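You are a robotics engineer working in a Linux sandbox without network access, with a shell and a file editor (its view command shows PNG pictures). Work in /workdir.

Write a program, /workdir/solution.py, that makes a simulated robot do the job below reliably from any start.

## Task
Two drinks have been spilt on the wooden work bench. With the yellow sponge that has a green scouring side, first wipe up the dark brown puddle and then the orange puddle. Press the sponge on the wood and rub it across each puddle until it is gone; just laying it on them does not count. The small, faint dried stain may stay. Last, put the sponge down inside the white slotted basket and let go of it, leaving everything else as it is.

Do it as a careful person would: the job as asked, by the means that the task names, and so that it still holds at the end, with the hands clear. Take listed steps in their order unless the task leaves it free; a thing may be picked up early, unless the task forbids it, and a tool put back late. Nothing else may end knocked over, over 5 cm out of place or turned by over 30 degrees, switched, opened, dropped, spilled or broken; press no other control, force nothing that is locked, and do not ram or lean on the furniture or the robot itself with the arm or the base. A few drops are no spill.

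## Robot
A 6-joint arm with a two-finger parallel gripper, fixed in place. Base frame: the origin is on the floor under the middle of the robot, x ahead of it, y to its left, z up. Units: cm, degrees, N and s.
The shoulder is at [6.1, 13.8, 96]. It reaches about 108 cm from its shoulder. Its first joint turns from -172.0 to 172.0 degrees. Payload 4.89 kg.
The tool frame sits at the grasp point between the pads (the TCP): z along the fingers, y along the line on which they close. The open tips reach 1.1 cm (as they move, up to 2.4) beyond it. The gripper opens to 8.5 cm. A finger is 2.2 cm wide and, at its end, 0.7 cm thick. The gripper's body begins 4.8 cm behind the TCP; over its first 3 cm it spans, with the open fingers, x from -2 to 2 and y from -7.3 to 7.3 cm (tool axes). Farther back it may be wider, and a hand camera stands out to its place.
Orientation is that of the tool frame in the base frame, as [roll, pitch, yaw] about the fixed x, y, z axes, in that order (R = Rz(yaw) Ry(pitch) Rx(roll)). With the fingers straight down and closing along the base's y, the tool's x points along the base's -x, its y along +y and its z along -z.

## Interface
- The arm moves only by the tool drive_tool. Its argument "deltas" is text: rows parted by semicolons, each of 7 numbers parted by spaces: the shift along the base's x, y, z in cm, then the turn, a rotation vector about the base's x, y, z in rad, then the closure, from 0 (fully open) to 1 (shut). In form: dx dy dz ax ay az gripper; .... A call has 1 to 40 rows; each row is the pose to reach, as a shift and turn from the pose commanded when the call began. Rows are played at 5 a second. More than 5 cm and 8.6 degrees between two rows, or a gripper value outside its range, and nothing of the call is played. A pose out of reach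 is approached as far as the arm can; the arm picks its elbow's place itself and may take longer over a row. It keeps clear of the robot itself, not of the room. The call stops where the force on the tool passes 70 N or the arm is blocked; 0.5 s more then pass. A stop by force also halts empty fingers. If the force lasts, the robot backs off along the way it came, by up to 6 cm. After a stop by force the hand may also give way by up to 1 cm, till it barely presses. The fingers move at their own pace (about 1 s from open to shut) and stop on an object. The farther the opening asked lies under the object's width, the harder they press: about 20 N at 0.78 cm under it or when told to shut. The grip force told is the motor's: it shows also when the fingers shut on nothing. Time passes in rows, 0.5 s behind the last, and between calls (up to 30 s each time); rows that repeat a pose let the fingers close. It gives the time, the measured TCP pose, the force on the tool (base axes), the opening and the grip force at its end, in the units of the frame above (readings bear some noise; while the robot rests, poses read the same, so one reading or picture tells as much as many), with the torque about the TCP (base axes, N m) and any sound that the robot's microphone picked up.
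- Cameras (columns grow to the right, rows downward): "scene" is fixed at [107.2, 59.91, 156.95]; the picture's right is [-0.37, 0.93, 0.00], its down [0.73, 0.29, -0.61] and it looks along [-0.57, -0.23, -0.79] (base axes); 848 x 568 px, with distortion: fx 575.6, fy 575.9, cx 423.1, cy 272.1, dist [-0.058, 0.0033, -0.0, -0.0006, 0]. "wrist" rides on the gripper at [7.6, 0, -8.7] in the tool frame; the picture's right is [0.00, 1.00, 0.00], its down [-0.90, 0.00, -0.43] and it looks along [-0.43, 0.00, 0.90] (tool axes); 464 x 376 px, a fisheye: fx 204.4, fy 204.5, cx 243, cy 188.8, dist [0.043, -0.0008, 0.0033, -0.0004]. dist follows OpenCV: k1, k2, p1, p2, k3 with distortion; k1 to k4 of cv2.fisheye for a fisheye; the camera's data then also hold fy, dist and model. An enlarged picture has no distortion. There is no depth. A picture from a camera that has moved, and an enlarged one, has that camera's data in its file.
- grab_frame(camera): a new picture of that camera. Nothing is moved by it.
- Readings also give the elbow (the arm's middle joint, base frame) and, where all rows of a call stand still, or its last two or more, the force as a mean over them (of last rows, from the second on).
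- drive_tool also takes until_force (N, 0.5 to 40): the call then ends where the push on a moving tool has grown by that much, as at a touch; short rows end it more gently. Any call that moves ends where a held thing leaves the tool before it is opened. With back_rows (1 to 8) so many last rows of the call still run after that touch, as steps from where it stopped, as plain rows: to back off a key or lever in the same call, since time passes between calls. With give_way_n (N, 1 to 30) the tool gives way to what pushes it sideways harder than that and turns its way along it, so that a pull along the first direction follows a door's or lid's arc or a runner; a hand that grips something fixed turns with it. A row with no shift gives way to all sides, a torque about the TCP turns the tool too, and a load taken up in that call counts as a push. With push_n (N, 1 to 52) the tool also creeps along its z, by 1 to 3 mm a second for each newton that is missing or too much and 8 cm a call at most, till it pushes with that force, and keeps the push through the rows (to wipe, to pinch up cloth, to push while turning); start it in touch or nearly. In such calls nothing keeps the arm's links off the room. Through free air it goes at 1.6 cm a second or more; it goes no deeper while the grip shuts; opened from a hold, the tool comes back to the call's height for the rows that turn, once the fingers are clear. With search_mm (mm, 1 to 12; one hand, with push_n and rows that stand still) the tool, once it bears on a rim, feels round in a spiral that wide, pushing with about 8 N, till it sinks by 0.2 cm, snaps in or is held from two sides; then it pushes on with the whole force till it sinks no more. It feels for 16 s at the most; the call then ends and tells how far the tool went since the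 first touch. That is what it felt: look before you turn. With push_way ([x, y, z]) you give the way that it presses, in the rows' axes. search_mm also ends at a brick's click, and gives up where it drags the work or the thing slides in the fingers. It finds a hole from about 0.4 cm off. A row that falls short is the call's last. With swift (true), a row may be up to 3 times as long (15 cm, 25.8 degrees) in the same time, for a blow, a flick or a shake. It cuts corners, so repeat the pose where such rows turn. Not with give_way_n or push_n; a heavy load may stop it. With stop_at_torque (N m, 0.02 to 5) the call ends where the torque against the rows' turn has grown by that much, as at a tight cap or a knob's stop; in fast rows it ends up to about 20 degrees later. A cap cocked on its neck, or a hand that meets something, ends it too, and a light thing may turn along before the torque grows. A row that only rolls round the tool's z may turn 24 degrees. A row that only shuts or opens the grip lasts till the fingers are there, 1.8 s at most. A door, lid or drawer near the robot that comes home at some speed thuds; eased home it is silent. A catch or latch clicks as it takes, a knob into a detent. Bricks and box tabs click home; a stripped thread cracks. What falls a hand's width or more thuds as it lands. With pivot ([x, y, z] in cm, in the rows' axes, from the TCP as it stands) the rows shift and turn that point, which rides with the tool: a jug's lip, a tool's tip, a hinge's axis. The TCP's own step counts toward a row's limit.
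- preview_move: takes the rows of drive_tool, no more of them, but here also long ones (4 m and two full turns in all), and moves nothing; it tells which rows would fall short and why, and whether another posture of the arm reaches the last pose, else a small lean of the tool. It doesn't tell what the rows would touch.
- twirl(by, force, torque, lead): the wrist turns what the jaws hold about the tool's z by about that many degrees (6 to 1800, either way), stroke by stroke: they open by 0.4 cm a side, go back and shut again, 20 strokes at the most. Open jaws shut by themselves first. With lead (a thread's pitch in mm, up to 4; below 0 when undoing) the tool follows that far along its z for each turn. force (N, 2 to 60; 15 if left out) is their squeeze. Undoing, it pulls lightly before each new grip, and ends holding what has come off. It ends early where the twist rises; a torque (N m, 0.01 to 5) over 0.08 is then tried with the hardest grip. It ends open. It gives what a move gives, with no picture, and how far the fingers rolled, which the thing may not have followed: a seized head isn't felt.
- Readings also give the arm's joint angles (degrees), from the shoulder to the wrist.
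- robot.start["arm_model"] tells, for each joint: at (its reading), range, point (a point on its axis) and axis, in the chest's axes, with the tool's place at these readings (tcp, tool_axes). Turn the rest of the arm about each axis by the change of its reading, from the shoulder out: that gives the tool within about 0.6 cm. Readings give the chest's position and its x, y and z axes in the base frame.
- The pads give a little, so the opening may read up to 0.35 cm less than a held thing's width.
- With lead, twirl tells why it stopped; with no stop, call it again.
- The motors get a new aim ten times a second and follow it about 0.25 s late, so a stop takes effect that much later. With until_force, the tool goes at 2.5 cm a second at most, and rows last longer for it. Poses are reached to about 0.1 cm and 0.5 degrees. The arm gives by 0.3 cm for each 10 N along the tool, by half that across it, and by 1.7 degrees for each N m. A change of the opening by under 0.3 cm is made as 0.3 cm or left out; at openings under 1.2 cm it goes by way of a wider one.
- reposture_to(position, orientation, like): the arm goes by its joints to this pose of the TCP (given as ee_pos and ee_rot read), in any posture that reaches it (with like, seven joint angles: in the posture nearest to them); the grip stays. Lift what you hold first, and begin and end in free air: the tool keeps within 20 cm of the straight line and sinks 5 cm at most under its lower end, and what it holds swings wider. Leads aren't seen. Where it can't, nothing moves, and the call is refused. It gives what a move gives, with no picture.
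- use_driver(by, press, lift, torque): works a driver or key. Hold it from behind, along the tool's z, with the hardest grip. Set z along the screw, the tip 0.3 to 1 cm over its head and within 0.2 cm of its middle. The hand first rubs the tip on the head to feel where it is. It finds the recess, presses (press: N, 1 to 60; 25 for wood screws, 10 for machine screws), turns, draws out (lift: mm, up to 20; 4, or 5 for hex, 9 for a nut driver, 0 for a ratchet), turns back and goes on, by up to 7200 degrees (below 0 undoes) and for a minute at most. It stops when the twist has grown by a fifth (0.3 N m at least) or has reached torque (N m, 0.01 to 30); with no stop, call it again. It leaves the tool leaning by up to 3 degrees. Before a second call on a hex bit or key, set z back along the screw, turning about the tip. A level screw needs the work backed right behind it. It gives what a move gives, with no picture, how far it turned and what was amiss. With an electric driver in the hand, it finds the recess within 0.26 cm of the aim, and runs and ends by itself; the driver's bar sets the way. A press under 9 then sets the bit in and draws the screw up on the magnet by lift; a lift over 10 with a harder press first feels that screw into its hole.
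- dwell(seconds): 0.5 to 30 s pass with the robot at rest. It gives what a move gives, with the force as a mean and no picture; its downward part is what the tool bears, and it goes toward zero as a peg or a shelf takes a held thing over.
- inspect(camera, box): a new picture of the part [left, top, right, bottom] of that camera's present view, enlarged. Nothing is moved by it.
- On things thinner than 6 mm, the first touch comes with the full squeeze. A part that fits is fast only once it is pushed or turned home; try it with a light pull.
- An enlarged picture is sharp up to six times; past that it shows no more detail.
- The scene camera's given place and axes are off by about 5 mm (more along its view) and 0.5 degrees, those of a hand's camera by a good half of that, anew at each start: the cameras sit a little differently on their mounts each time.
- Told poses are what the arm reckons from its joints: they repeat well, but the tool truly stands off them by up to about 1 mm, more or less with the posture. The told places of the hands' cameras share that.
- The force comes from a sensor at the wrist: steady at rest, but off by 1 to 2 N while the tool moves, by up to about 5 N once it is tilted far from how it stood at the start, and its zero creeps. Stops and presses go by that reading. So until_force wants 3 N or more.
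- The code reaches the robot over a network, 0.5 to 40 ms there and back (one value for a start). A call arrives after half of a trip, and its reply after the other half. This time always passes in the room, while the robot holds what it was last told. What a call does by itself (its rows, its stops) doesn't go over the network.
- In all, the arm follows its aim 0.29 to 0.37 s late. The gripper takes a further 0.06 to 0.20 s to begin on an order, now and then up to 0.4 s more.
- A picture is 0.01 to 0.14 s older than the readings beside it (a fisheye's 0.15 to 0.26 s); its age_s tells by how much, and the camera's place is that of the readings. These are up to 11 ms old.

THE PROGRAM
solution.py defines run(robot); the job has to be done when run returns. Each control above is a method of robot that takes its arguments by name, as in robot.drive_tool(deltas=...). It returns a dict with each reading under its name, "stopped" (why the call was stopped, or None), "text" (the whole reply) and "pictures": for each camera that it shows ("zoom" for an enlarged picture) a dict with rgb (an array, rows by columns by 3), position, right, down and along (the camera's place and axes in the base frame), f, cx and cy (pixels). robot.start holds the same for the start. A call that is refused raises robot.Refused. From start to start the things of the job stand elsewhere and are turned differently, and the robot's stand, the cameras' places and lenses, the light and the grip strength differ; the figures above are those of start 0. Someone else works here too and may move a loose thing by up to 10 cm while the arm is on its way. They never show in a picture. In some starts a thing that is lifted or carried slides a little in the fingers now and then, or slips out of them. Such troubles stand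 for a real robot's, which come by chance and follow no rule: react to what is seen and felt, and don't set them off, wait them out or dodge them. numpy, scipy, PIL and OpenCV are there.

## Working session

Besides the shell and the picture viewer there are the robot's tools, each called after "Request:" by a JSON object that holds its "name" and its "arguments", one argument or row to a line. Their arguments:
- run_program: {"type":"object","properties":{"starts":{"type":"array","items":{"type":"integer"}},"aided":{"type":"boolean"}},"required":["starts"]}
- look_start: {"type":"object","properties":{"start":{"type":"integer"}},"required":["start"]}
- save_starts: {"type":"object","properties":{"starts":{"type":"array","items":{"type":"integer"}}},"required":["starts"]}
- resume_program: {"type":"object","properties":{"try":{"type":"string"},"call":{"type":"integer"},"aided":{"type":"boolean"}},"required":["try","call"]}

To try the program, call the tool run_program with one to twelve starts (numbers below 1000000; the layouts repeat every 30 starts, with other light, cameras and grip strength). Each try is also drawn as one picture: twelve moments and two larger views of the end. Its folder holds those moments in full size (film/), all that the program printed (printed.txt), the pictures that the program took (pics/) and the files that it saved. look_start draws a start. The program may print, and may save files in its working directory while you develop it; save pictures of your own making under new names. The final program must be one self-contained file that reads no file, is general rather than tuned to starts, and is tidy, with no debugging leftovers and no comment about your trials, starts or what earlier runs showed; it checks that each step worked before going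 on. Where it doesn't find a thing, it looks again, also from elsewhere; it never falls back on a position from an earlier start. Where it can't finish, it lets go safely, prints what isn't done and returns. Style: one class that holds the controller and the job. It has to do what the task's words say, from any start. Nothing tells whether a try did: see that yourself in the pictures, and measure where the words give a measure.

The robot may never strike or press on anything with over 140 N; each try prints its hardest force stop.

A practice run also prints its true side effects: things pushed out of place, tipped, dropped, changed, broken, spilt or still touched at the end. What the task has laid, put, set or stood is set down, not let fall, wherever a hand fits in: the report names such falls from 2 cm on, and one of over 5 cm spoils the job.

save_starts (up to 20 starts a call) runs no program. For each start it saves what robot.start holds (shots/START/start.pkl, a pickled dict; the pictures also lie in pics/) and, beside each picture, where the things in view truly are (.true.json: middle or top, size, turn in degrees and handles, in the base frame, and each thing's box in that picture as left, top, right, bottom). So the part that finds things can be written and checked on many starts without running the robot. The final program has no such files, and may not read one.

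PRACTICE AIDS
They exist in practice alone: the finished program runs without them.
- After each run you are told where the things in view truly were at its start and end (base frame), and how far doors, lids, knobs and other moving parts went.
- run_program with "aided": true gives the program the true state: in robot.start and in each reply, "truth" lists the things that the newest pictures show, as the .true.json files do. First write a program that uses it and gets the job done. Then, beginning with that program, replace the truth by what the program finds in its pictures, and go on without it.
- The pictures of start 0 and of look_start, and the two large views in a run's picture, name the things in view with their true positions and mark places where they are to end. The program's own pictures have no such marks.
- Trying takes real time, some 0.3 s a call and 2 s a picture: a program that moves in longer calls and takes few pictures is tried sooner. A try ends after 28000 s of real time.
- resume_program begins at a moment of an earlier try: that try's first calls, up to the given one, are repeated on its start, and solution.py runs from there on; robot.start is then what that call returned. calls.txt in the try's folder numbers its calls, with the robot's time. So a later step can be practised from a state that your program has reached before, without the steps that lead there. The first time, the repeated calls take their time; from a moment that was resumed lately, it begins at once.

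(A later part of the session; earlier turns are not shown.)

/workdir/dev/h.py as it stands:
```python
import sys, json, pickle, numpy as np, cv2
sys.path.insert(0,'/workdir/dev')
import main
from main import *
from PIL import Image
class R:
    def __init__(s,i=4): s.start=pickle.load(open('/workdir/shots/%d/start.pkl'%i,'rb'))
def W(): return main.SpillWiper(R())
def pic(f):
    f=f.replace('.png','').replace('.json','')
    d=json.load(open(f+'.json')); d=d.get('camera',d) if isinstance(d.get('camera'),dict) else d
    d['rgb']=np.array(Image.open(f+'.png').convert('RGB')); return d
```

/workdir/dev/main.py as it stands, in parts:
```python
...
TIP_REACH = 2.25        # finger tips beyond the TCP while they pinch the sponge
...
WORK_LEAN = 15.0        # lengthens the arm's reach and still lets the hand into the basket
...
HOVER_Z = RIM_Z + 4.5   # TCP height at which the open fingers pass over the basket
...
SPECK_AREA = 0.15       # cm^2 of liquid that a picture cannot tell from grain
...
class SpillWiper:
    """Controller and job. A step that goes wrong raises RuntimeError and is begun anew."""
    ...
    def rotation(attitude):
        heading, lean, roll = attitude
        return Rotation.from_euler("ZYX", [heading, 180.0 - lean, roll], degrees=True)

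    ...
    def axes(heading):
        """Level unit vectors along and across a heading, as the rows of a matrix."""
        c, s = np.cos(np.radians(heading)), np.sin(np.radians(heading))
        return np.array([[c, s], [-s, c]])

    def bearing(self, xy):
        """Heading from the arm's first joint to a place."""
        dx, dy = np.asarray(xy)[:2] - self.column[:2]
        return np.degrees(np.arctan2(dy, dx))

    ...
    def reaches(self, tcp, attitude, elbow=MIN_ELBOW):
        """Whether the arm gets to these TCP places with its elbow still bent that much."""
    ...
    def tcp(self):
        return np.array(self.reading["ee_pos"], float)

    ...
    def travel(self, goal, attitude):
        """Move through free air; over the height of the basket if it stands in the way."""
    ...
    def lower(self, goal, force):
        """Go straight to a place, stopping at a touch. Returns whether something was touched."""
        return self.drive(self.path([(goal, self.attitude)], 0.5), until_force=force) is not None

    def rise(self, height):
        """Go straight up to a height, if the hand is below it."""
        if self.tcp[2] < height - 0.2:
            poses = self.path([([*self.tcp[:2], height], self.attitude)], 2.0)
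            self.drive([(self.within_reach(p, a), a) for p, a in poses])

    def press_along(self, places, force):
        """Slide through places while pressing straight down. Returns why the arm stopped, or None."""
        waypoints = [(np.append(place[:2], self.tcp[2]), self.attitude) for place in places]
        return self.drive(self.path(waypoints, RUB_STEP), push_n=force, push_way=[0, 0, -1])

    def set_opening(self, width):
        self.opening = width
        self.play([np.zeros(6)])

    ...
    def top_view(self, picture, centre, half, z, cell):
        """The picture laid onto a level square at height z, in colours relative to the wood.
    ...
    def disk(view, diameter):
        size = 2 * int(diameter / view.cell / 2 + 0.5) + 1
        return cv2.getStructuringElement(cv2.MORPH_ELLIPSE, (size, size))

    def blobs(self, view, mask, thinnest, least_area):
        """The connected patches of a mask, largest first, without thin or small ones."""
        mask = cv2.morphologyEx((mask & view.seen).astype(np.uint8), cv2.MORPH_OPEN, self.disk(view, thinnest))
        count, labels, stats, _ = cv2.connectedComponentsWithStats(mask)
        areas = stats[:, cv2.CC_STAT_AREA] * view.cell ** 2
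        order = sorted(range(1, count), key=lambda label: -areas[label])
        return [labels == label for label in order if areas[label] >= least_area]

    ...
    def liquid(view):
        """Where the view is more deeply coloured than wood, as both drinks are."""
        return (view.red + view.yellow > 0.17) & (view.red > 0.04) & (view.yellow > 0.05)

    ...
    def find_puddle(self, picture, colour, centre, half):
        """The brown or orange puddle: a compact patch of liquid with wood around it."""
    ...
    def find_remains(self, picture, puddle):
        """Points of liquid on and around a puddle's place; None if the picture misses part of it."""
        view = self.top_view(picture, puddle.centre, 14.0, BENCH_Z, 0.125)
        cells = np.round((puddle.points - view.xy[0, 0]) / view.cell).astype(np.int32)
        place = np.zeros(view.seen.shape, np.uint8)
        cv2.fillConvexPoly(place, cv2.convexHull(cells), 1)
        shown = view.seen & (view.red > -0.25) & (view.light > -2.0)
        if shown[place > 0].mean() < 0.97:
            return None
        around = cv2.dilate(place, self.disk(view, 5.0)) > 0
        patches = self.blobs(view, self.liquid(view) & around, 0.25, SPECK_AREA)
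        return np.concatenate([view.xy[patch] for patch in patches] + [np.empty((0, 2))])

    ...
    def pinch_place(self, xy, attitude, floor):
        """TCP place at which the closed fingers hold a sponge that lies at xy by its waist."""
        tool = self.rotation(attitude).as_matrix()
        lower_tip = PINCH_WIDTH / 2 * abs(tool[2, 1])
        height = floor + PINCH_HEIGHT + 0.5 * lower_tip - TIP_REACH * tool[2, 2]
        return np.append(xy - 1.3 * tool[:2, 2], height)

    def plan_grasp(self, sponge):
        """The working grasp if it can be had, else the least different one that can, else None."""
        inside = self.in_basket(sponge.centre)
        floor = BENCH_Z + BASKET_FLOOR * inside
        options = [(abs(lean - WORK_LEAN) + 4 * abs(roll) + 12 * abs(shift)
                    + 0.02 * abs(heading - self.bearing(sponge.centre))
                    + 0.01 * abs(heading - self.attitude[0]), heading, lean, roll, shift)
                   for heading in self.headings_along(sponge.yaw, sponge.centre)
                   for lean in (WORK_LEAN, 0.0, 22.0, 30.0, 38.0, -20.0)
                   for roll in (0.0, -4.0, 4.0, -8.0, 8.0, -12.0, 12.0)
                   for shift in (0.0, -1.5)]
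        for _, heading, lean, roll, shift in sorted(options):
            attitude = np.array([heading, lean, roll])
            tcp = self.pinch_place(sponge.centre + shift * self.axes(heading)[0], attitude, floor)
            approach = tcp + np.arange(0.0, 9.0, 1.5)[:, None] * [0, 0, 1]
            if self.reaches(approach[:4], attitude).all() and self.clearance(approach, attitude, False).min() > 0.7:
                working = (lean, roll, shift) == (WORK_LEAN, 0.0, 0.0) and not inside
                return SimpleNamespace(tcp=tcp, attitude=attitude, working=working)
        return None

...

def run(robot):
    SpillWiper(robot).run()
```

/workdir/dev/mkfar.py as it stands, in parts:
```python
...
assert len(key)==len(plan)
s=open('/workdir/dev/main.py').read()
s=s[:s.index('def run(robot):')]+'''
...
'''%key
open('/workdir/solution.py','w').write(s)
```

View /tmp/a.png

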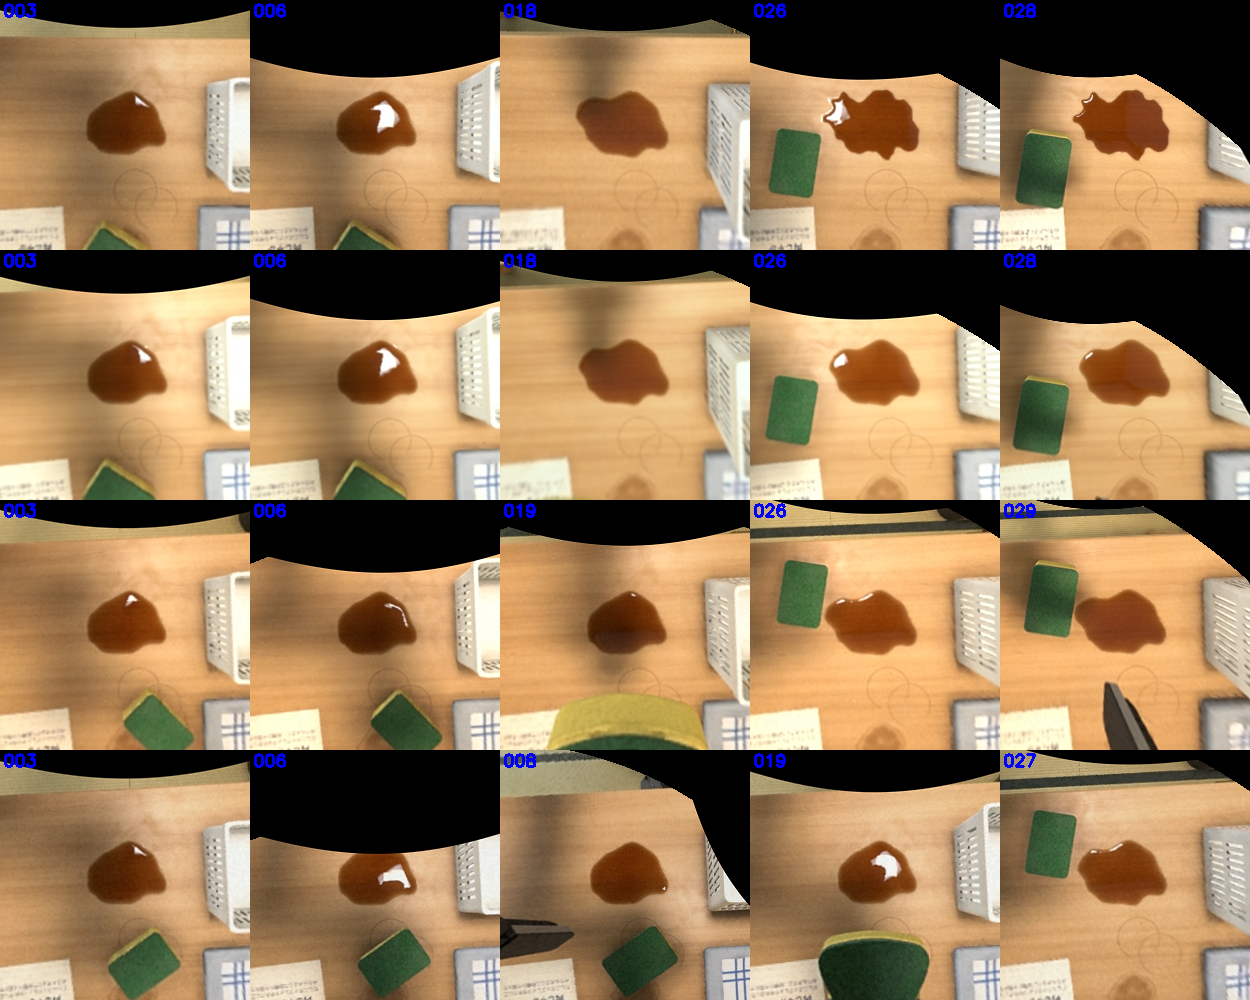

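```bash
cd /workdir/dev; cat > t13.py <<'E'
from h import *
import glob
w=W()
for d in sorted(glob.glob('/workdir/runs/01[2368]_start*')):
    fs=sorted(glob.glob(d+'/pics/*_wrist.png'))[:60]; P=[pic(f) for f in fs]
    out=[]
    for col in('brown','orange'):
        pud=None
        for p in P[1:4]: pud=pud or w.find_puddle(p,col,np.array(p['position'][:2]),48)
        if pud is None: out.append('nopud'); continue
        good=[p for p in P if abs(p['position'][2]-100)<1.0 and np.linalg.norm(np.array(p['position'][:2])-pud.centre)<7.5]
        if not good: continue
        for p in (good[0],good[-1]):
            view=w.top_view(p,pud.centre,14.,76.,.125)
            cells=np.round((pud.points-view.xy[0,0])/view.cell).astype(np.int32)
            place=np.zeros(view.seen.shape,np.uint8); cv2.fillConvexPoly(place,cv2.convexHull(cells),1)
            dist=cv2.distanceTransform(1-place,cv2.DIST_L2,5)*view.cell
            B=w.blobs(view,w.liquid(view),.25,SPECK_AREA)
            out.append(' '.join('%.1f[%.1f-%.1f]'%(b.sum()/64,dist[b].min(),dist[b].max()) for b in B[:3]) or '-')
    print(d[-12:],' | '.join(out))
E
python3 t13.py
```

```text
012_start123 106.4[0.0-0.4] | - | 90.7[0.0-0.5] | -
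012_start154 90.6[0.0-0.4] | - | 78.9[0.0-0.6] | -
012_start185 106.1[0.0-2.3] | - | 81.1[0.0-0.6] | -
012_start216 91.7[0.0-0.5] | - | 92.4[0.0-0.6] | -
012_start247 97.4[0.0-0.5] | - | 87.1[0.0-0.1] | -
012_start278 92.8[0.0-0.4] | - | 90.7[0.0-0.5] | -
/012_start30 103.1[0.0-2.2] | - | 79.6[0.0-0.5] | -
012_start309 106.2[0.0-2.3] | - | 88.6[0.0-1.2] | -
012_start340 92.9[0.0-0.5] | - | 89.8[0.0-0.2] | -
012_start371 92.1[0.0-0.4] | - | 82.6[0.0-0.5] | -
/012_start61 107.2[0.0-2.2] | - | 81.0[0.0-0.2] | -
/012_start92 104.7[0.0-0.5] | - | 83.9[0.0-0.4] | -
013_start402 101.0[0.0-0.5] | - | 81.0[0.0-0.6] | -
013_start433 91.3[0.0-0.3] | - | 82.6[0.0-0.4] | -
_start450006 96.3[0.0-0.4] | - | 92.5[0.0-0.2] | -
013_start464 103.6[0.0-0.3] | - | 84.1[0.0-0.1] | -
013_start495 111.0[0.0-0.4] | - | 96.5[0.0-0.6] | -
013_start526 91.7[0.0-0.5] | - | 83.2[0.0-0.2] | -
013_start557 102.2[0.0-0.6] | - | 82.5[0.0-0.4] | -
013_start588 113.1[0.0-2.2] | - | 84.6[0.0-0.4] | -
013_start619 104.2[0.0-2.3] | - | 81.7[0.0-0.9] | -
3_start70231 109.2[0.0-2.0] | - | 85.0[0.0-0.4] | -
_start812345 107.2[0.0-1.9] | - | 85.2[0.0-0.5] | -
3_start99129 105.8[0.0-2.4] | - | 91.8[0.0-1.4] | -
/016_start20 107.3[0.0-0.9] | - | 88.2[0.0-0.1] | 0.2[9.6-10.2]
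/016_start21 92.0[0.0-0.2] | - | 82.2[0.0-0.4] | -
/016_start22 93.3[0.0-0.4] | - | 84.0[0.0-0.2] | -
/016_start23 106.1[0.0-2.4] | - | 79.4[0.0-0.6] | -
/016_start24 94.4[0.0-0.5] | - | 94.8[0.0-0.6] | -
/016_start25 106.3[0.0-0.6] | - | 91.4[0.0-0.2] | -
/016_start26 93.7[0.0-0.5] | - | 80.3[0.0-0.1] | -
/016_start27 
/016_start28 
/016_start29 101.7[0.0-0.2] | - | 89.4[0.0-0.3] | -
/018_start27 110.5[0.0-2.4] | - | 93.8[0.0-1.6] | -
/018_start28 105.0[0.0-1.6] | - | 87.8[0.0-1.5] | -
```

```bash
cd /workdir; python3 - <<'E'
p='dev/main.py'
s=open(p).read()
def rep(a,b):
    global s
    assert s.count(a)==1,a
    s=s.replace(a,b)
rep("around = cv2.dilate(place, self.disk(view, 5.0)) > 0","around = cv2.dilate(place, self.disk(view, 9.0)) > 0")
rep("(WORK_LEAN, 0.0, 22.0, 30.0, 38.0, -20.0)","(WORK_LEAN, 0.0, 22.0, 30.0, -20.0)")
open(p,'w').write(s)
E
python3 dev/mkfar.py "{28:(24,22,80),19:(25,23,-75),5:(23,19,-55),10:(22,20,50),11:(22,16,88),3:(22,23,-30),9:(22,16,-80)}"
```

```text
(no output)
```

Request:
{"name": "run_program", "arguments": {
  "starts": [28,19,5,10,11,3,9],
  "aided": true
}}

```text
start 28: the program ran to its end; ended at 316 s after 207 calls; force stops 0; side effects: sponge tipped; sponge was laid on the spill, not wiped over it; picture: runs/019_start28/film.png
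truly, at the start (base frame, cm): sponge middle [74.9, 74.4, 77.6]; white basket top [43.9, 76.2, 76.3], turned -37.0 degrees; slotted basket middle [43.9, 76.2, 80.5], turned -40.0 degrees
truly, at the end (base frame, cm): sponge middle [74.7, 56.6, 80.7]; white basket top [43.9, 76.2, 76.3], turned -37.0 degrees; cassette middle [111.0, 42.5, 76.4], turned -50.0 degrees; cassette middle [120.6, 33.7, 76.4], turned -32.0 degrees
truly, parts that move: left bench drawer slides from 0 (shut) to 320 (open) mm: 0 at the start, 0 to 0 on the way, 0 at the end; right bench drawer slides from 0 (shut) to 320 (open) mm: 0 at the start, 0 to 0 on the way, 0 at the end; iron heat dial turns from 0 (shut) to 270 (open) degrees: 0 at the start, 0 to 0 on the way, 0 at the end; disc player play key slides from 0 (shut) to 2 (open) mm: -0 at the start, -0 to -0 on the way, -0 at the end; disc player skip key slides from 0 (shut) to 2 (open) mm: -0 at the start, -0 to -0 on the way, -0 at the end
Trying again: the sponge is not between the fingers.
Trying again: the sponge was not found.
Trying again: the sponge was not found.
Trying again: the sponge was not found.
Trying again: the sponge was not found.
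Trying again: the sponge was not found.
Giving up: the sponge was not found.
Not done: wipe up the brown puddle; wipe up the orange puddle; put the sponge in the basket.

start 19: the program ran to its end; ended at 352 s after 241 calls; force stops 0; side effects: sponge tipped; sponge was laid on the spill, not wiped over it; picture: runs/019_start19/film.png
truly, at the start (base frame, cm): sponge middle [84.9, 56.2, 77.6]; white basket top [56.6, 66.6, 76.3], turned -44.0 degrees; slotted basket middle [56.6, 66.6, 80.5], turned -47.0 degrees
truly, at the end (base frame, cm): sponge middle [84.7, 55.3, 79.3]; white basket top [56.6, 66.6, 76.3], turned -44.0 degrees; recipe card middle [96.1, 49.3, 76.1], turned -41.0 degrees; recipe card middle [102.3, 57.7, 76.1], turned -50.0 degrees; new paperback middle [108.3, 38.4, 78.2], turned -54.0 degrees; slotted basket middle [56.6, 66.6, 80.5], turned -47.0 degrees; paperback book middle [108.2, 38.0, 76.8], turned -41.0 degrees; rubber stamp middle [114.1, 53.0, 79.9], turned -47.0 degrees; ink pad middle [113.4, 71.4, 76.8], turned -47.0 degrees; handkerchief middle [73.8, 87.1, 77.9], its own corners [[56.2, 87.7, 77.9], [73.2, 69.7, 78.0], [91.1, 86.9, 77.9], [74.6, 104.5, 78.1]], 100% lying open; pen middle [108.4, 83.9, 82.5], turned -57.0 degrees
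truly, parts that move: right bench drawer slides from 0 (shut) to 320 (open) mm: 0 at the start, 0 to 0 on the way, 0 at the end; left bench drawer slides from 0 (shut) to 320 (open) mm: 0 at the start, 0 to 0 on the way, 0 at the end; iron heat dial turns from 0 (shut) to 270 (open) degrees: 0 at the start, 0 to 0 on the way, 0 at the end
Trying again: the sponge is not between the fingers.
Trying again: the sponge is not between the fingers.
Trying again: the sponge is not between the fingers.
Trying again: the sponge is not between the fingers.
Trying again: the sponge is not between the fingers.
Trying again: the sponge is not between the fingers.
Giving up: the fingers could not be set around the sponge.
Not done: wipe up the brown puddle; wipe up the orange puddle; put the sponge in the basket.

start 5: the program ran to its end; ended at 214 s after 122 calls; force stops 0; side effects: none; picture: runs/019_start5/film.png
truly, at the start (base frame, cm): sponge middle [70.2, 73.9, 77.6]; white basket top [45.5, 74.5, 76.3], turned -39.0 degrees
truly, at the end (base frame, cm): sponge middle [45.3, 74.1, 78.0]; white basket top [45.5, 74.5, 76.3], turned -39.0 degrees; slotted basket middle [45.5, 74.5, 80.5], turned -42.0 degrees; handkerchief middle [60.5, 96.6, 77.9], its own corners [[42.9, 95.5, 77.9], [61.7, 79.2, 78.0], [77.7, 98.1, 77.9], [59.6, 114.0, 78.1]], 100% lying open; table ironing board middle [52.9, 103.3, 76.9], turned -42.0 degrees; left bench drawer middle [46.7, 82.7, 64.5], slid to 0.0 (shut 0.0, open 32.0); iron heat dial middle [47.7, 117.9, 90.9], turned to 0.0 degrees (shut 0.0, open 270.0); iron middle [47.5, 118.1, 92.1], turned -50.0 degrees
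truly, parts that move: left bench drawer slides from 0 (shut) to 320 (open) mm: 0 at the start, 0 to 0 on the way, 0 at the end; right bench drawer slides from 0 (shut) to 320 (open) mm: 0 at the start, 0 to 0 on the way, 0 at the end; disc player play key slides from 0 (shut) to 2 (open) mm: -0 at the start, -0 to -0 on the way, -0 at the end; disc player skip key slides from 0 (shut) to 2 (open) mm: -0 at the start, -0 to -0 on the way, -0 at the end; disc player open catch slides from 0 (shut) to 6 (open) mm: -0 at the start, -0 to -0 on the way, -0 at the end; disc player lid turns from 0 (shut) to 100 (open) degrees: 0.1 at the start, 0.1 to 0.1 on the way, 0.1 at the end; iron heat dial turns from 0 (shut) to 270 (open) degrees: 0 at the start, 0 to 0 on the way, 0 at the end
Both puddles are wiped up and the sponge lies in the basket.

start 10: the program ran to its end; ended at 189 s after 105 calls; force stops 0; side effects: none; picture: runs/019_start10/film.png
truly, at the start (base frame, cm): sponge middle [86.9, 41.0, 77.6]; white basket top [56.0, 66.0, 76.3], turned -44.0 degrees
truly, at the end (base frame, cm): sponge middle [56.0, 66.3, 78.0]; white basket top [56.0, 66.0, 76.3], turned -44.0 degrees; slotted basket middle [56.0, 66.0, 80.5], turned -47.0 degrees; handkerchief middle [73.1, 86.5, 77.9], its own corners [[55.5, 87.2, 77.9], [72.6, 69.1, 78.0], [90.4, 86.3, 77.9], [73.9, 103.9, 78.1]], 100% lying open; table ironing board middle [66.2, 93.9, 76.9], turned -47.0 degrees; left bench drawer middle [58.0, 74.0, 64.5], slid to 0.0 (shut 0.0, open 32.0); iron heat dial middle [62.5, 109.0, 90.9], turned to 0.0 degrees (shut 0.0, open 270.0); iron middle [62.3, 109.2, 92.1], turned -56.0 degrees
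truly, parts that move: right bench drawer slides from 0 (shut) to 320 (open) mm: 0 at the start, 0 to 0 on the way, 0 at the end; left bench drawer slides from 0 (shut) to 320 (open) mm: 0 at the start, 0 to 0 on the way, 0 at the end; disc player play key slides from 0 (shut) to 2 (open) mm: -0 at the start, -0 to -0 on the way, -0 at the end; disc player skip key slides from 0 (shut) to 2 (open) mm: -0 at the start, -0 to -0 on the way, -0 at the end; disc player open catch slides from 0 (shut) to 6 (open) mm: -0 at the start, -0 to -0 on the way, -0 at the end; disc player lid turns from 0 (shut) to 100 (open) degrees: 0.1 at the start, 0.1 to 0.1 on the way, 0.1 at the end; iron heat dial turns from 0 (shut) to 270 (open) degrees: 0 at the start, 0 to 0 on the way, 0 at the end
Both puddles are wiped up and the sponge lies in the basket.

start 11: the program ran to its end; ended at 189 s after 106 calls; force stops 0; side effects: none; picture: runs/019_start11/film.png
truly, at the start (base frame, cm): sponge middle [71.8, 69.2, 77.6]; white basket top [47.9, 71.9, 76.3], turned -40.0 degrees; slotted basket middle [47.9, 71.9, 80.5], turned -43.0 degrees
truly, at the end (base frame, cm): sponge middle [48.3, 72.1, 78.0]; white basket top [47.9, 71.9, 76.3], turned -40.0 degrees; slotted basket middle [47.9, 71.9, 80.5], turned -43.0 degrees; handkerchief middle [63.3, 93.7, 77.9], its own corners [[45.7, 93.0, 77.9], [64.2, 76.3, 78.0], [80.6, 94.9, 77.9], [62.7, 111.2, 78.1]], 100% lying open; table ironing board middle [55.9, 100.6, 76.9], turned -43.0 degrees; left bench drawer middle [49.2, 80.0, 64.5], slid to 0.0 (shut 0.0, open 32.0); iron heat dial middle [50.9, 115.3, 90.9], turned to 0.0 degrees (shut 0.0, open 270.0); iron middle [50.7, 115.5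, 92.1], turned -51.0 degrees
truly, parts that move: left bench drawer slides from 0 (shut) to 320 (open) mm: 0 at the start, 0 to 0 on the way, 0 at the end; right bench drawer slides from 0 (shut) to 320 (open) mm: 0 at the start, 0 to 0 on the way, 0 at the end; disc player play key slides from 0 (shut) to 2 (open) mm: -0 at the start, -0 to -0 on the way, -0 at the end; disc player skip key slides from 0 (shut) to 2 (open) mm: -0 at the start, -0 to -0 on the way, -0 at the end; disc player open catch slides from 0 (shut) to 6 (open) mm: -0 at the start, -0 to -0 on the way, -0 at the end; disc player lid turns from 0 (shut) to 100 (open) degrees: 0.1 at the start, 0.1 to 0.1 on the way, 0.1 at the end; iron heat dial turns from 0 (shut) to 270 (open) degrees: 0 at the start, 0 to 0 on the way, 0 at the end
Both puddles are wiped up and the sponge lies in the basket.

start 3: the program ran to its end; ended at 191 s after 105 calls; force stops 0; side effects: none; picture: runs/019_start3/film.png
truly, at the start (base frame, cm): sponge middle [80.1, 43.6, 77.6]; white basket top [53.9, 68.5, 76.3], turned -47.0 degrees
truly, at the end (base frame, cm): sponge middle [54.0, 68.6, 78.0]; white basket top [53.9, 68.5, 76.3], turned -47.0 degrees; slotted basket middle [53.9, 68.5, 80.5], turned -50.0 degrees; handkerchief middle [71.8, 88.4, 77.9], its own corners [[54.2, 89.7, 77.9], [70.6, 71.0, 78.0], [89.1, 87.5, 77.9], [73.3, 105.7, 78.1]], 100% lying open; table ironing board middle [65.2, 96.0, 76.9], turned -50.0 degrees; left bench drawer middle [56.2, 76.5, 64.5], slid to 0.0 (shut 0.0, open 32.0); iron heat dial middle [62.1, 111.2, 90.9], turned to 0.0 degrees (shut 0.0, open 270.0); iron middle [61.9, 111.5, 92.1], turned -58.0 degrees
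truly, parts that move: right bench drawer slides from 0 (shut) to 320 (open) mm: 0 at the start, 0 to 0 on the way, 0 at the end; left bench drawer slides from 0 (shut) to 320 (open) mm: 0 at the start, 0 to 0 on the way, 0 at the end; disc player play key slides from 0 (shut) to 2 (open) mm: -0 at the start, -0 to -0 on the way, -0 at the end; disc player skip key slides from 0 (shut) to 2 (open) mm: -0 at the start, -0 to -0 on the way, -0 at the end; disc player open catch slides from 0 (shut) to 6 (open) mm: -0 at the start, -0 to -0 on the way, -0 at the end; disc player lid turns from 0 (shut) to 100 (open) degrees: 0.1 at the start, 0.1 to 0.1 on the way, 0.1 at the end; iron heat dial turns from 0 (shut) to 270 (open) degrees: 0 at the start, 0 to 0 on the way, 0 at the end
Both puddles are wiped up and the sponge lies in the basket.

start 9: the program ran to its end; ended at 219 s after 121 calls; force stops 0; side effects: none; picture: runs/019_start9/film.png
truly, at the start (base frame, cm): sponge middle [70.5, 67.0, 77.6]; white basket top [42.1, 73.3, 76.3], turned -38.0 degrees
truly, at the end (base frame, cm): sponge middle [42.5, 73.4, 78.0]; white basket top [42.1, 73.3, 76.3], turned -38.0 degrees; slotted basket middle [42.1, 73.3, 80.5], turned -41.0 degrees; handkerchief middle [56.8, 95.6, 77.9], its own corners [[39.2, 94.3, 77.9], [58.2, 78.3, 78.0], [74.0, 97.4, 77.9], [55.6, 113.0, 78.1]], 100% lying open; table ironing board middle [49.1, 102.2, 76.9], turned -41.0 degrees; iron heat dial middle [43.7, 116.7, 90.9], turned to 0.0 degrees (shut 0.0, open 270.0); iron middle [43.4, 116.9, 92.1], turned -49.0 degrees
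truly, parts that move: disc player play key slides from 0 (shut) to 2 (open) mm: -0 at the start, -0 to -0 on the way, -0 at the end; right bench drawer slides from 0 (shut) to 320 (open) mm: 0 at the start, 0 to 0 on the way, 0 at the end; left bench drawer slides from 0 (shut) to 320 (open) mm: 0 at the start, 0 to 0 on the way, 0 at the end; disc player skip key slides from 0 (shut) to 2 (open) mm: -0 at the start, -0 to -0 on the way, -0 at the end; disc player open catch slides from 0 (shut) to 6 (open) mm: -0 at the start, -0 to -0 on the way, -0 at the end; disc player lid turns from 0 (shut) to 100 (open) degrees: 0.1 at the start, 0.1 to 0.1 on the way, 0.1 at the end; iron heat dial turns from 0 (shut) to 270 (open) degrees: 0 at the start, 0 to 0 on the way, 0 at the end
Both puddles are wiped up and the sponge lies in the basket.
```

```bash
cd /workdir; for s in 28 19 5 10 11 3 9; do echo "== $s"; grep -A40 PLACED runs/019_start$s/dbg.txt | grep -v "drive" | head -12 | cut -c1-170; done; echo; for s in 28 19; do echo "== $s";  grep -A45 PLACED runs/019_start$s/dbg.txt | sed -n 4,40p | cut -c1-200; done
```

```text
== 28
PLACED [76.5 77.1] r 104.5 pushed 12.5
   option 0 [75.7 76.7] 132 None
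   drag [75.66858673 76.6978302 ] [-0.28210938 -5.99336419] [47.74170471 30.          0.        ]
   option 0 [72.6 75.6] 162 None
   drag [72.60608673 75.63533783] [ 0.62487677 -5.96737204] [48.62414436 30.          0.        ]
   option 0 [74. 73.] 174 [-6. 30. -8.]
   sponge None z 89.41
   option 1 [74. 73.] 173 [-7. 30. -8.]
   grasp [-7. 30. -8.] False [0.61 0.21]
== 19
PLACED [90.7 63.8] r 106.1 pushed 13.5
   option 0 [90.7 63.4] 144 None
   drag [90.72817993 63.36684799] [-1.64403059 -5.77036943] [36.78573997 38.          0.        ]
   option 0 [89.5 63.6] 171 None
   drag [89.45791626 63.62022781] [-1.31548257 -5.85401619] [37.31176683 38.          0.        ]
   option 0 [88.2 58.2] 164 [-16.  30.  -8.]
   sponge None z 89.51
   option 0 [89.3 57.6] 165 [-15.  30.  -8.]
   sponge None z 89.52
   option 0 [88.2 58.2] 164 [-16.  30.  -8.]
   sponge None z 89.5
== 5
PLACED [74.8 73.1] r 100.4 pushed 5.5
   option 0 [74.7 72.5] 172 [-8. 30. -8.]
   sponge (array([74.18, 72.76]), 171.9, 9.5, 6.4) z 89.5
   grasp [-8. 30. -8.] False [0.65 0.22]
   seat -4.03 0.04 width 6.18
   touch True 1.79 [0.5, 0.1, 1.1]
   option 0 [76.5 54.6] 39 [39. 15.  0.]
   sponge (array([76.46, 54.69]), 38.7, 9.6, 6.5) z 89.52
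   sponge (array([76.58, 54.83]), 38.2, 10.0, 6.7) z 82.75
   grasp [39. 15.  0.] True [0.42 0.04]
   seat -4.58 -0.17 width 6.76
   seat -5.00 -0.18 width 6.00
== 10
PLACED [85.1 63.6] r 101.5 pushed 6.5
   option 0 [84.2 63.7] 90 [90. 30.  8.]
   sponge (array([84.54, 63.31]), 88.8, 9.3, 6.2) z 89.43
   grasp [89. 30.  8.] False [ 0.68 -0.13]
   seat -4.12 0.00 width 5.90
   touch True 1.77 [1.0, 1.1, 2.9]
   option 0 [74.3 36.6] 27 [27. 15.  0.]
   sponge (array([74.16, 36.59]), 26.6, 9.3, 6.3) z 89.5
   sponge (array([74.14, 36.58]), 26.6, 9.3, 6.3) z 82.79
   grasp [27. 15.  0.] True [ 0.31 -0.05]
   seat -4.34 0.20 width 6.31
   seat -4.79 0.18 width 5.55
== 11
PLACED [74.6 68.4] r 96.9 pushed 6.0
   option 0 [73.5 68.1] 133 [133.  15.  12.]
   sponge (array([74.24, 68.25]), 133.0, 9.3, 6.2) z 89.51
   sponge (array([74.31, 68.18]), 132.5, 9.4, 6.2) z 82.96
   grasp [133.  15.  12.] False [ 0.23 -0.24]
   seat -4.54 -0.52 width 6.09
   touch True 1.79 [-0.8, -1.1, 1.8]
   option 0 [70.  42.2] 32 [32. 15.  0.]
   sponge (array([69.98, 42.05]), 32.5, 9.2, 6.3) z 89.5
   sponge (array([69.86, 41.95]), 32.0, 9.2, 6.2) z 82.75
   grasp [32. 15.  0.] True [ 0.16 -0.01]
   seat -4.47 -0.10 width 6.16
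== 3
PLACED [85.6 67.2] r 104.2 pushed 7.5
   option 0 [85.6 66.7] 10 [ 10.  30. -12.]
   sponge (array([85.64, 66.77]), 10.6, 9.4, 6.4) z 89.49
   grasp [ 11.  30. -12.] False [0.64 0.37]
   seat -3.98 0.40 width 6.53
   touch True 1.81 [-1.0, -0.2, 1.8]
   option 0 [82.  45.1] 30 [30. 15.  0.]
   sponge (array([82.04, 45.14]), 30.5, 9.4, 6.3) z 89.55
   sponge (array([81.95, 45.13]), 31.0, 9.6, 6.3) z 82.78
   grasp [30. 15.  0.] True [0.25 0.01]
   seat -4.59 -0.02 width 6.46
   seat -4.77 -0.03 width 6.10
== 9
PLACED [69.3 70. ] r 94.4 pushed 2.5
   option 0 [69.4 69.1] 148 [-32.  15.  -4.]
   sponge (array([69.18, 69.69]), 147.5, 9.1, 6.2) z 89.49
   sponge (array([68.84, 69.81]), 146.3, 9.1, 6.0) z 82.79
   grasp [-32.  22.  -4.] False [ 0.14 -0.  ]
   seat -4.47 0.02 width 5.77
   touch True 1.85 [-0.4, -1.8, 2.9]
   option 0 [73.  53.8] 40 [40. 15.  0.]
   sponge (array([72.92, 53.74]), 39.8, 9.1, 6.1) z 89.47
   sponge (array([72.75, 53.6 ]), 39.3, 9.1, 6.1) z 82.81
   grasp [40. 15.  0.] True [ 0.2 -0. ]
   seat -4.55 -0.03 width 5.93

== 28
   option 0 [75.7 76.7] 132 None
      drive 4 [] 83.0 [65.75, 64.32, 99.72] [0.3, 0.3, -0.4] 8.46 0.2 None []
   drag [75.66858673 76.6978302 ] [-0.28210938 -5.99336419] [47.74170471 30.          0.        ]
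      drive 1 [] 84.9 [65.74, 64.33, 99.71] [0.1, 0.7, -0.4] 1.48 0.1 None []
      drive 7 [] 87.0 [74.91, 75.9, 89.48] [-0.4, 0.7, -0.8] 1.48 0.0 None []
      drive 21 ['until_force'] 91.4 [74.91, 75.87, 81.39] [-0.5, 0.7, 1.5] 1.48 0.0 stopped in row 20: the force on the tool changed by as much as was asked; the commanded pose now lies on the row's l
      drive 4 ['push_n', 'push_way'] 92.9 [74.47, 69.89, 81.25] [-2.3, 1.2, 2.4] 1.52 1.1 None []
      drive 5 [] 94.6 [74.64, 69.86, 89.41] [-0.6, 0.5, -1.2] 1.48 0.0 None []
      drive 1 [] 96.5 [74.64, 69.86, 89.41] [-0.4, 0.3, -1.0] 8.5 0.2 None []
      drive 7 [] 98.6 [67.76, 68.06, 100.71] [0.0, 0.1, -0.2] 8.5 0.1 None []
   option 0 [72.6 75.6] 162 None
      drive 4 [] 100.1 [65.72, 64.32, 99.76] [0.0, 0.3, -0.5] 8.5 0.1 None []
   drag [72.60608673 75.63533783] [ 0.62487677 -5.96737204] [48.62414436 30.          0.        ]
      drive 1 [] 102.0 [65.71, 64.33, 99.74] [-0.1, 0.2, -0.7] 1.52 0.0 None []
      drive 6 [] 103.9 [71.86, 74.77, 89.51] [0.0, 0.2, -1.3] 1.52 0.0 None []
      drive 21 ['until_force'] 108.3 [71.9, 74.75, 81.39] [-0.3, 0.7, 1.4] 1.52 0.1 stopped in row 20: the force on the tool changed by as much as was asked; the commanded pose now lies on the row's l
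      drive 4 ['push_n', 'push_way'] 109.8 [72.45, 68.86, 81.22] [-1.4, 0.8, 1.5] 1.56 0.2 None []
      drive 5 [] 111.5 [72.46, 68.84, 89.36] [0.2, 0.6, -1.0] 1.52 0.1 None []
      drive 1 [] 113.1 [72.48, 68.84, 89.43] [0.0, 0.5, -0.7] 8.5 0.0 None []
      drive 6 [] 115.0 [66.65, 68.97, 100.83] [-0.3, -0.2, -0.6] 8.5 0.0 None []
   option 0 [74. 73.] 174 [-6. 30. -8.]
      drive 11 [] 118.0 [73.37, 72.89, 89.41] [0.0, 1.0, -0.8] 8.5 0.0 None []
   sponge None z 89.41
      drive 11 [] 120.9 [68.59, 67.19, 100.77] [0.2, 0.3, -0.7] 8.5 0.1 None []
   option 1 [74. 73.] 173 [-7. 30. -8.]
      drive 11 [] 123.9 [73.23, 72.96, 89.47] [-0.1, 1.1, -1.0] 8.5 0.0 None []
      drive 14 ['until_force'] 127.3 [73.29, 72.95, 82.69] [0.1, 1.2, -0.6] 8.5 0.0 None []
      drive 8 ['until_force'] 129.6 [73.32, 72.9, 78.98] [0.3, 1.2, -0.8] 8.5 0.1 None []
   grasp [-7. 30. -8.] False [0.61 0.21]
      drive 1 [] 135.3 [73.31, 72.89, 78.99] [-0.2, 0.9, -0.4] 3.67 0.1 None []
      drive 7 [] 137.4 [73.29, 72.93, 91.5] [0.1, 1.6, -1.1] 3.67 0.1 None []
      drive 1 [] 139.1 [73.28, 72.94, 91.5] [0.2, 1.7, -1.2] 8.46 0.0 None []
      drive 11 [] 141.9 [68.48, 67.58, 100.77] [0.2, 0.3, -0.8] 8.46 0.0 None []
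      drive 9 [] 144.5 [47.51, 79.1, 106.77] [0.2, -0.1, -0.3] 8.46 0.1 None []
      drive 14 [] 148.1 [81.6, 47.65, 106.7] [0.0, 0.6, -0.4] 8.46 0.1 None []
      drive 11 [] 151.0 [65.05, 70.49, 100.74] [0.4, 0.1, -0.7] 8.46 0.1 None []
      drive 9 [] 153.5 [43.65, 81.01, 106.78] [-0.3, -0.3, -0.3] 8.46 0.0 None []
== 19
   option 0 [90.7 63.4] 144 None
      drive 3 [] 80.3 [77.37, 52.36, 99.75] [0.1, 0.8, -0.3] 8.52 0.0 None []
   drag [90.72817993 63.36684799] [-1.64403059 -5.77036943] [36.78573997 38.          0.        ]
      drive 1 [] 82.2 [77.37, 52.38, 99.76] [-0.1, 0.7, -0.1] 1.48 0.1 None []
      drive 7 [] 84.3 [89.59, 62.55, 89.47] [0.9, 1.1, 1.3] 1.48 0.1 None []
      drive 21 ['until_force'] 88.7 [89.62, 62.53, 81.32] [0.6, 1.4, 2.5] 1.44 0.1 stopped in row 20: the force on the tool changed by as much as was asked; the commanded pose now lies on the row's li
      drive 4 ['push_n', 'push_way'] 90.2 [87.9, 56.79, 81.25] [-0.3, 1.6, 3.2] 1.48 0.6 None []
      drive 5 [] 91.9 [87.99, 56.72, 89.38] [0.5, 1.7, -0.1] 1.48 0.1 None []
      drive 1 [] 93.9 [87.97, 56.72, 89.42] [0.9, 2.0, -0.4] 8.52 0.2 None []
      drive 7 [] 96.0 [79.57, 55.07, 100.77] [0.6, 0.9, 0.1] 8.52 0.0 None []
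   option 0 [89.5 63.6] 171 None
      drive 3 [] 97.4 [77.42, 52.34, 99.77] [0.5, 1.1, 0.1] 8.52 0.1 None []
   drag [89.45791626 63.62022781] [-1.31548257 -5.85401619] [37.31176683 38.          0.        ]
      drive 1 [] 99.3 [77.42, 52.36, 99.74] [0.1, 1.0, -0.2] 1.48 0.1 None []
      drive 7 [] 101.4 [88.34, 62.79, 89.45] [0.7, 1.5, 0.6] 1.48 0.1 None []
      drive 21 ['until_force'] 105.8 [88.34, 62.8, 81.22] [0.9, 1.2, 2.9] 1.48 0.0 stopped in row 20: the force on the tool changed by as much as was asked; the commanded pose now lies on the row's li
      drive 4 ['push_n', 'push_way'] 107.3 [86.99, 56.91, 81.25] [0.6, 0.7, 3.3] 1.44 0.0 None []
      drive 5 [] 109.0 [87.03, 56.92, 89.38] [1.3, 1.7, 0.1] 1.48 0.2 None []
      drive 1 [] 110.9 [87.03, 56.92, 89.4] [1.2, 1.5, -0.2] 8.52 0.1 None []
      drive 7 [] 112.9 [79.16, 55.8, 100.68] [0.0, 1.2, 0.8] 8.52 0.1 None []
      drive 9 [] 115.5 [60.59, 70.67, 106.84] [0.1, 0.1, 0.5] 8.52 0.0 None []
      drive 11 [] 118.5 [81.6, 52.21, 100.68] [-0.6, 1.0, 0.6] 8.52 0.0 None []
      drive 9 [] 121.2 [63.76, 68.16, 106.79] [0.2, 0.3, 0.4] 8.52 0.0 None []
      drive 14 [] 124.9 [90.13, 29.99, 106.71] [-0.3, 1.3, 0.7] 8.52 0.2 None []
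   option 0 [88.2 58.2] 164 [-16.  30.  -8.]
      drive 11 [] 127.9 [87.47, 58.26, 89.51] [0.1, 1.6, 1.0] 8.52 0.1 None []
   sponge None z 89.51
      drive 10 [] 130.6 [81.11, 53.15, 100.74] [0.2, 0.7, 0.6] 8.52 0.1 None []
      drive 9 [] 133.3 [62.95, 68.83, 106.76] [0.4, 0.4, 0.6] 8.52 0.1 None []
   option 0 [89.3 57.6] 165 [-15.  30.  -8.]
      drive 12 [] 136.5 [88.69, 57.48, 89.52] [-0.2, 2.1, 1.1] 8.52 0.0 None []
   sponge None z 89.52
      drive 10 [] 139.2 [81.55, 52.28, 100.78] [0.2, 1.0, 0.8] 8.52 0.0 None []
      drive 9 [] 141.7 [63.78, 68.07, 106.78] [0.0, 0.4, 0.1] 8.52 0.0 None []
      drive 14 [] 145.3 [90.08, 29.97, 106.68] [-0.1, 0.9, 0.8] 8.52 0.1 None []
   option 0 [88.2 58.2] 164 [-16.  30.  -8.]
      drive 11 [] 148.2 [87.58, 58.21, 89.5] [0.3, 1.9, 1.2] 8.52 0.1 None []
```

View /workdir/runs/019_start28/film.png

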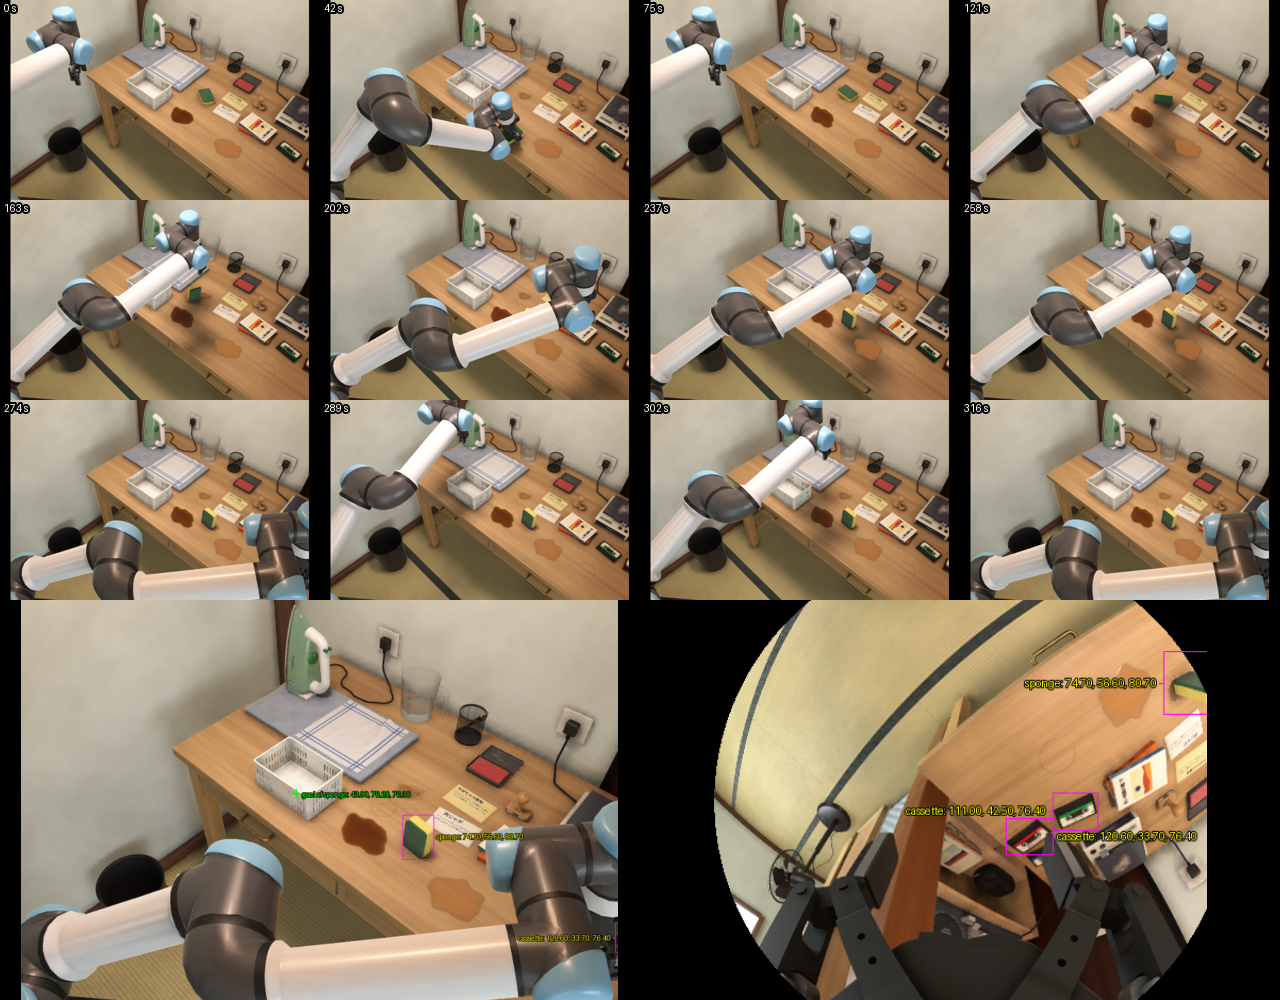

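```bash
cd /workdir/dev; cat > t14.py <<'E'
from h import *
w=W()
def maxr(turn,leans,rolls,skews,shifts):
    best=0,None
    for lean,roll,skew,shift in product(leans,rolls,skews,shifts):
        for t in (turn,turn-180,turn+180):
            if abs(t)>135: continue
            att=np.array([t+skew,lean,roll],float)
            rs=np.arange(85,116,.25)
            base=w.pinch_place(w.column[:2]+shift*w.axes(t)[0],att,76.)
            ok=w.reaches(base+rs[:,None]*[1,0,0],att)&w.reaches(base+rs[:,None]*[1,0,0]+[0,0,4.5],att)
            if ok.any() and rs[ok].max()>best[0]: best=rs[ok].max(),(t,lean,roll,skew,shift)
    return best
turns=list(range(-90,91,15))
print(' '*34,turns)
for name,a in (('lean38 roll12',((15,30,38),(-12,0,12),(0,),(0,-1.5))),
  ('lean38 roll12 skew15',((15,30,38),(-12,0,12),(-15,0,15),(0,-1.5))),
  ('lean38 roll20',((15,30,38),(-20,0,20),(0,),(0,-1.5))),
  ('lean38 roll20 skew15',((15,30,38),(-20,0,20),(-15,0,15),(0,-1.5))),
  ('lean38 roll25',((15,30,38),(-25,0,25),(0,),(0,-1.5))),
  ('lean38 roll30',((15,30,38),(-30,0,30),(0,),(0,-1.5))),
  ('lean38 roll36',((15,30,38),(-36,0,36),(0,),(0,-1.5))),
  ('lean30 roll30',((15,30),(-30,0,30),(0,),(0,-1.5))),
  ):
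    print('%-24s'%name,[float(maxr(t,*a)[0]) for t in turns])
print(maxr(90,(0,15,30,38),(-30,0,30),(0,),(0,)))
E
python3 t14.py
```

```text
                                   [-90, -75, -60, -45, -30, -15, 0, 15, 30, 45, 60, 75, 90]
lean38 roll12            [96.25, 99.25, 102.5, 105.0, 106.75, 107.25, 107.0, 107.25, 107.0, 105.5, 103.25, 99.75, 96.25]
lean38 roll12 skew15     [99.75, 102.25, 104.75, 106.5, 107.0, 107.25, 107.25, 107.25, 107.0, 106.75, 105.25, 102.75, 99.75]
lean38 roll20            [99.75, 101.75, 104.75, 106.75, 107.5, 107.5, 107.0, 107.0, 107.5, 107.0, 105.25, 102.75, 99.75]
lean38 roll20 skew15     [102.5, 104.25, 106.25, 107.25, 107.5, 107.75, 107.5, 107.75, 107.5, 107.25, 106.75, 105.0, 102.5]
lean38 roll25            [101.5, 103.25, 105.75, 107.5, 108.0, 107.25, 107.0, 106.75, 107.75, 107.75, 106.5, 104.0, 101.5]
lean38 roll30            [103.25, 104.75, 106.75, 108.0, 108.0, 107.0, 107.0, 106.5, 107.75, 108.25, 107.25, 105.25, 103.25]
lean38 roll36            [105.0, 106.0, 107.75, 108.5, 108.0, 106.5, 107.0, 106.5, 107.5, 108.5, 108.0, 106.5, 105.0]
lean30 roll30            [103.25, 104.75, 106.5, 107.25, 106.75, 105.5, 104.75, 104.75, 106.5, 107.25, 106.75, 105.25, 103.25]
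(np.float64(103.25), (-90, 0, -30, 0, 0))
```

```bash
cd /workdir; grep -B3 -A3 PLACED runs/019_start28/dbg.txt | cut -c1-120; grep -n " 7[3-7]\.[0-9] s" runs/019_start28/calls.txt; cat > dev/exp_drag.py <<'E'
def run(robot):
    w = SpillWiper(robot)
    def true():
        r = robot.grab_frame(camera="scene")
        t = [t for t in r["truth"] if t["name"] == "sponge"]
        if not t: t = [t for t in robot.grab_frame(camera="wrist")["truth"] if t["name"] == "sponge"]
        c = np.array(t[0]["corners"])[:, :2]; e = [c[1] - c[0], c[2] - c[1]]; e = max(e, key=np.linalg.norm)
        return np.array(t[0]["centre"]), np.degrees(np.arctan2(e[1], e[0])) % 180
    def drag(dist, off, opening, force):
        c, yaw = true(); out = w.axes(w.bearing(c))[0]
        tips = np.linspace([*(c[:2] + off * out), 79.2], [*(c[:2] + (off + dist) * out), 79.2], 7)
        for lean in (15., 30., 38., 45.):
            att = np.array([w.bearing(c), lean, 0.]); track = tips - w.rotation(att).apply([1.1, 0, TIP_REACH])
            if w.reaches(track, att).all(): break
        w.set_opening(opening); w.travel(np.append(track[0, :2], 85), att)
        w.lower(track[0] - [0, 0, 1.8], 3.0); z0 = w.tcp[2] - track[0][2]
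        w.press_along(track[-1:], force); f = w.reading["wrist_force"]; z1 = w.tcp[2] - track[0][2]
        mid, _ = true()
        w.rise(HOVER_Z)
        d, y = true()
        print("dist", dist, "off", off, "open", opening, "F", force, "lean", lean, "-> moved %.1f side %.1f turn %.0f zmid %.1f z %.1f" % ((d - c)[:2] @ out, np.cross(out, (d - c)[:2]), y - yaw, mid[2], d[2]), "dz %.2f %.2f" % (z0, z1), f)
        return d[2] < 78
    for off, opening, force in ((1.5, 5.0, 5.), (1.5, 1.5, 5.), (0.8, 5.0, 5.), (1.5, 5.0, 9.), (0.0, 5.0, 5.)):
        if not drag(-5., off, opening, force): break
        if not drag(4.5, -1.0, 5.0, 5.): break
E
python3 - <<'E'
s=open('/workdir/dev/main.py').read()
open('/workdir/solution.py','w').write(s[:s.index('def run(robot):')]+open('/workdir/dev/exp_drag.py').read())
E
```

```text
      drive 5 [] 69.1 [75.45, 76.06, 89.29] [-0.3, 0.8, -0.9] 1.48 0.0 None []
      drive 1 [] 71.0 [75.46, 76.06, 89.33] [-0.5, 0.7, -1.0] 8.46 0.1 None []
      drive 18 [] 75.2 [18.07, 54.96, 107.2] [0.4, 0.2, -0.3] 8.46 0.1 None []
PLACED [76.5 77.1] r 104.5 pushed 12.5
      drive 15 [] 79.0 [65.76, 66.24, 106.72] [0.1, 0.1, -0.4] 8.46 0.1 None []
      drive 8 [] 81.5 [67.76, 67.99, 100.79] [-0.2, 0.5, 0.0] 8.46 0.1 None []
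   option 0 [75.7 76.7] 132 None
42:42 75.2 s drive_tool
43:43 75.2 s grab_frame
```

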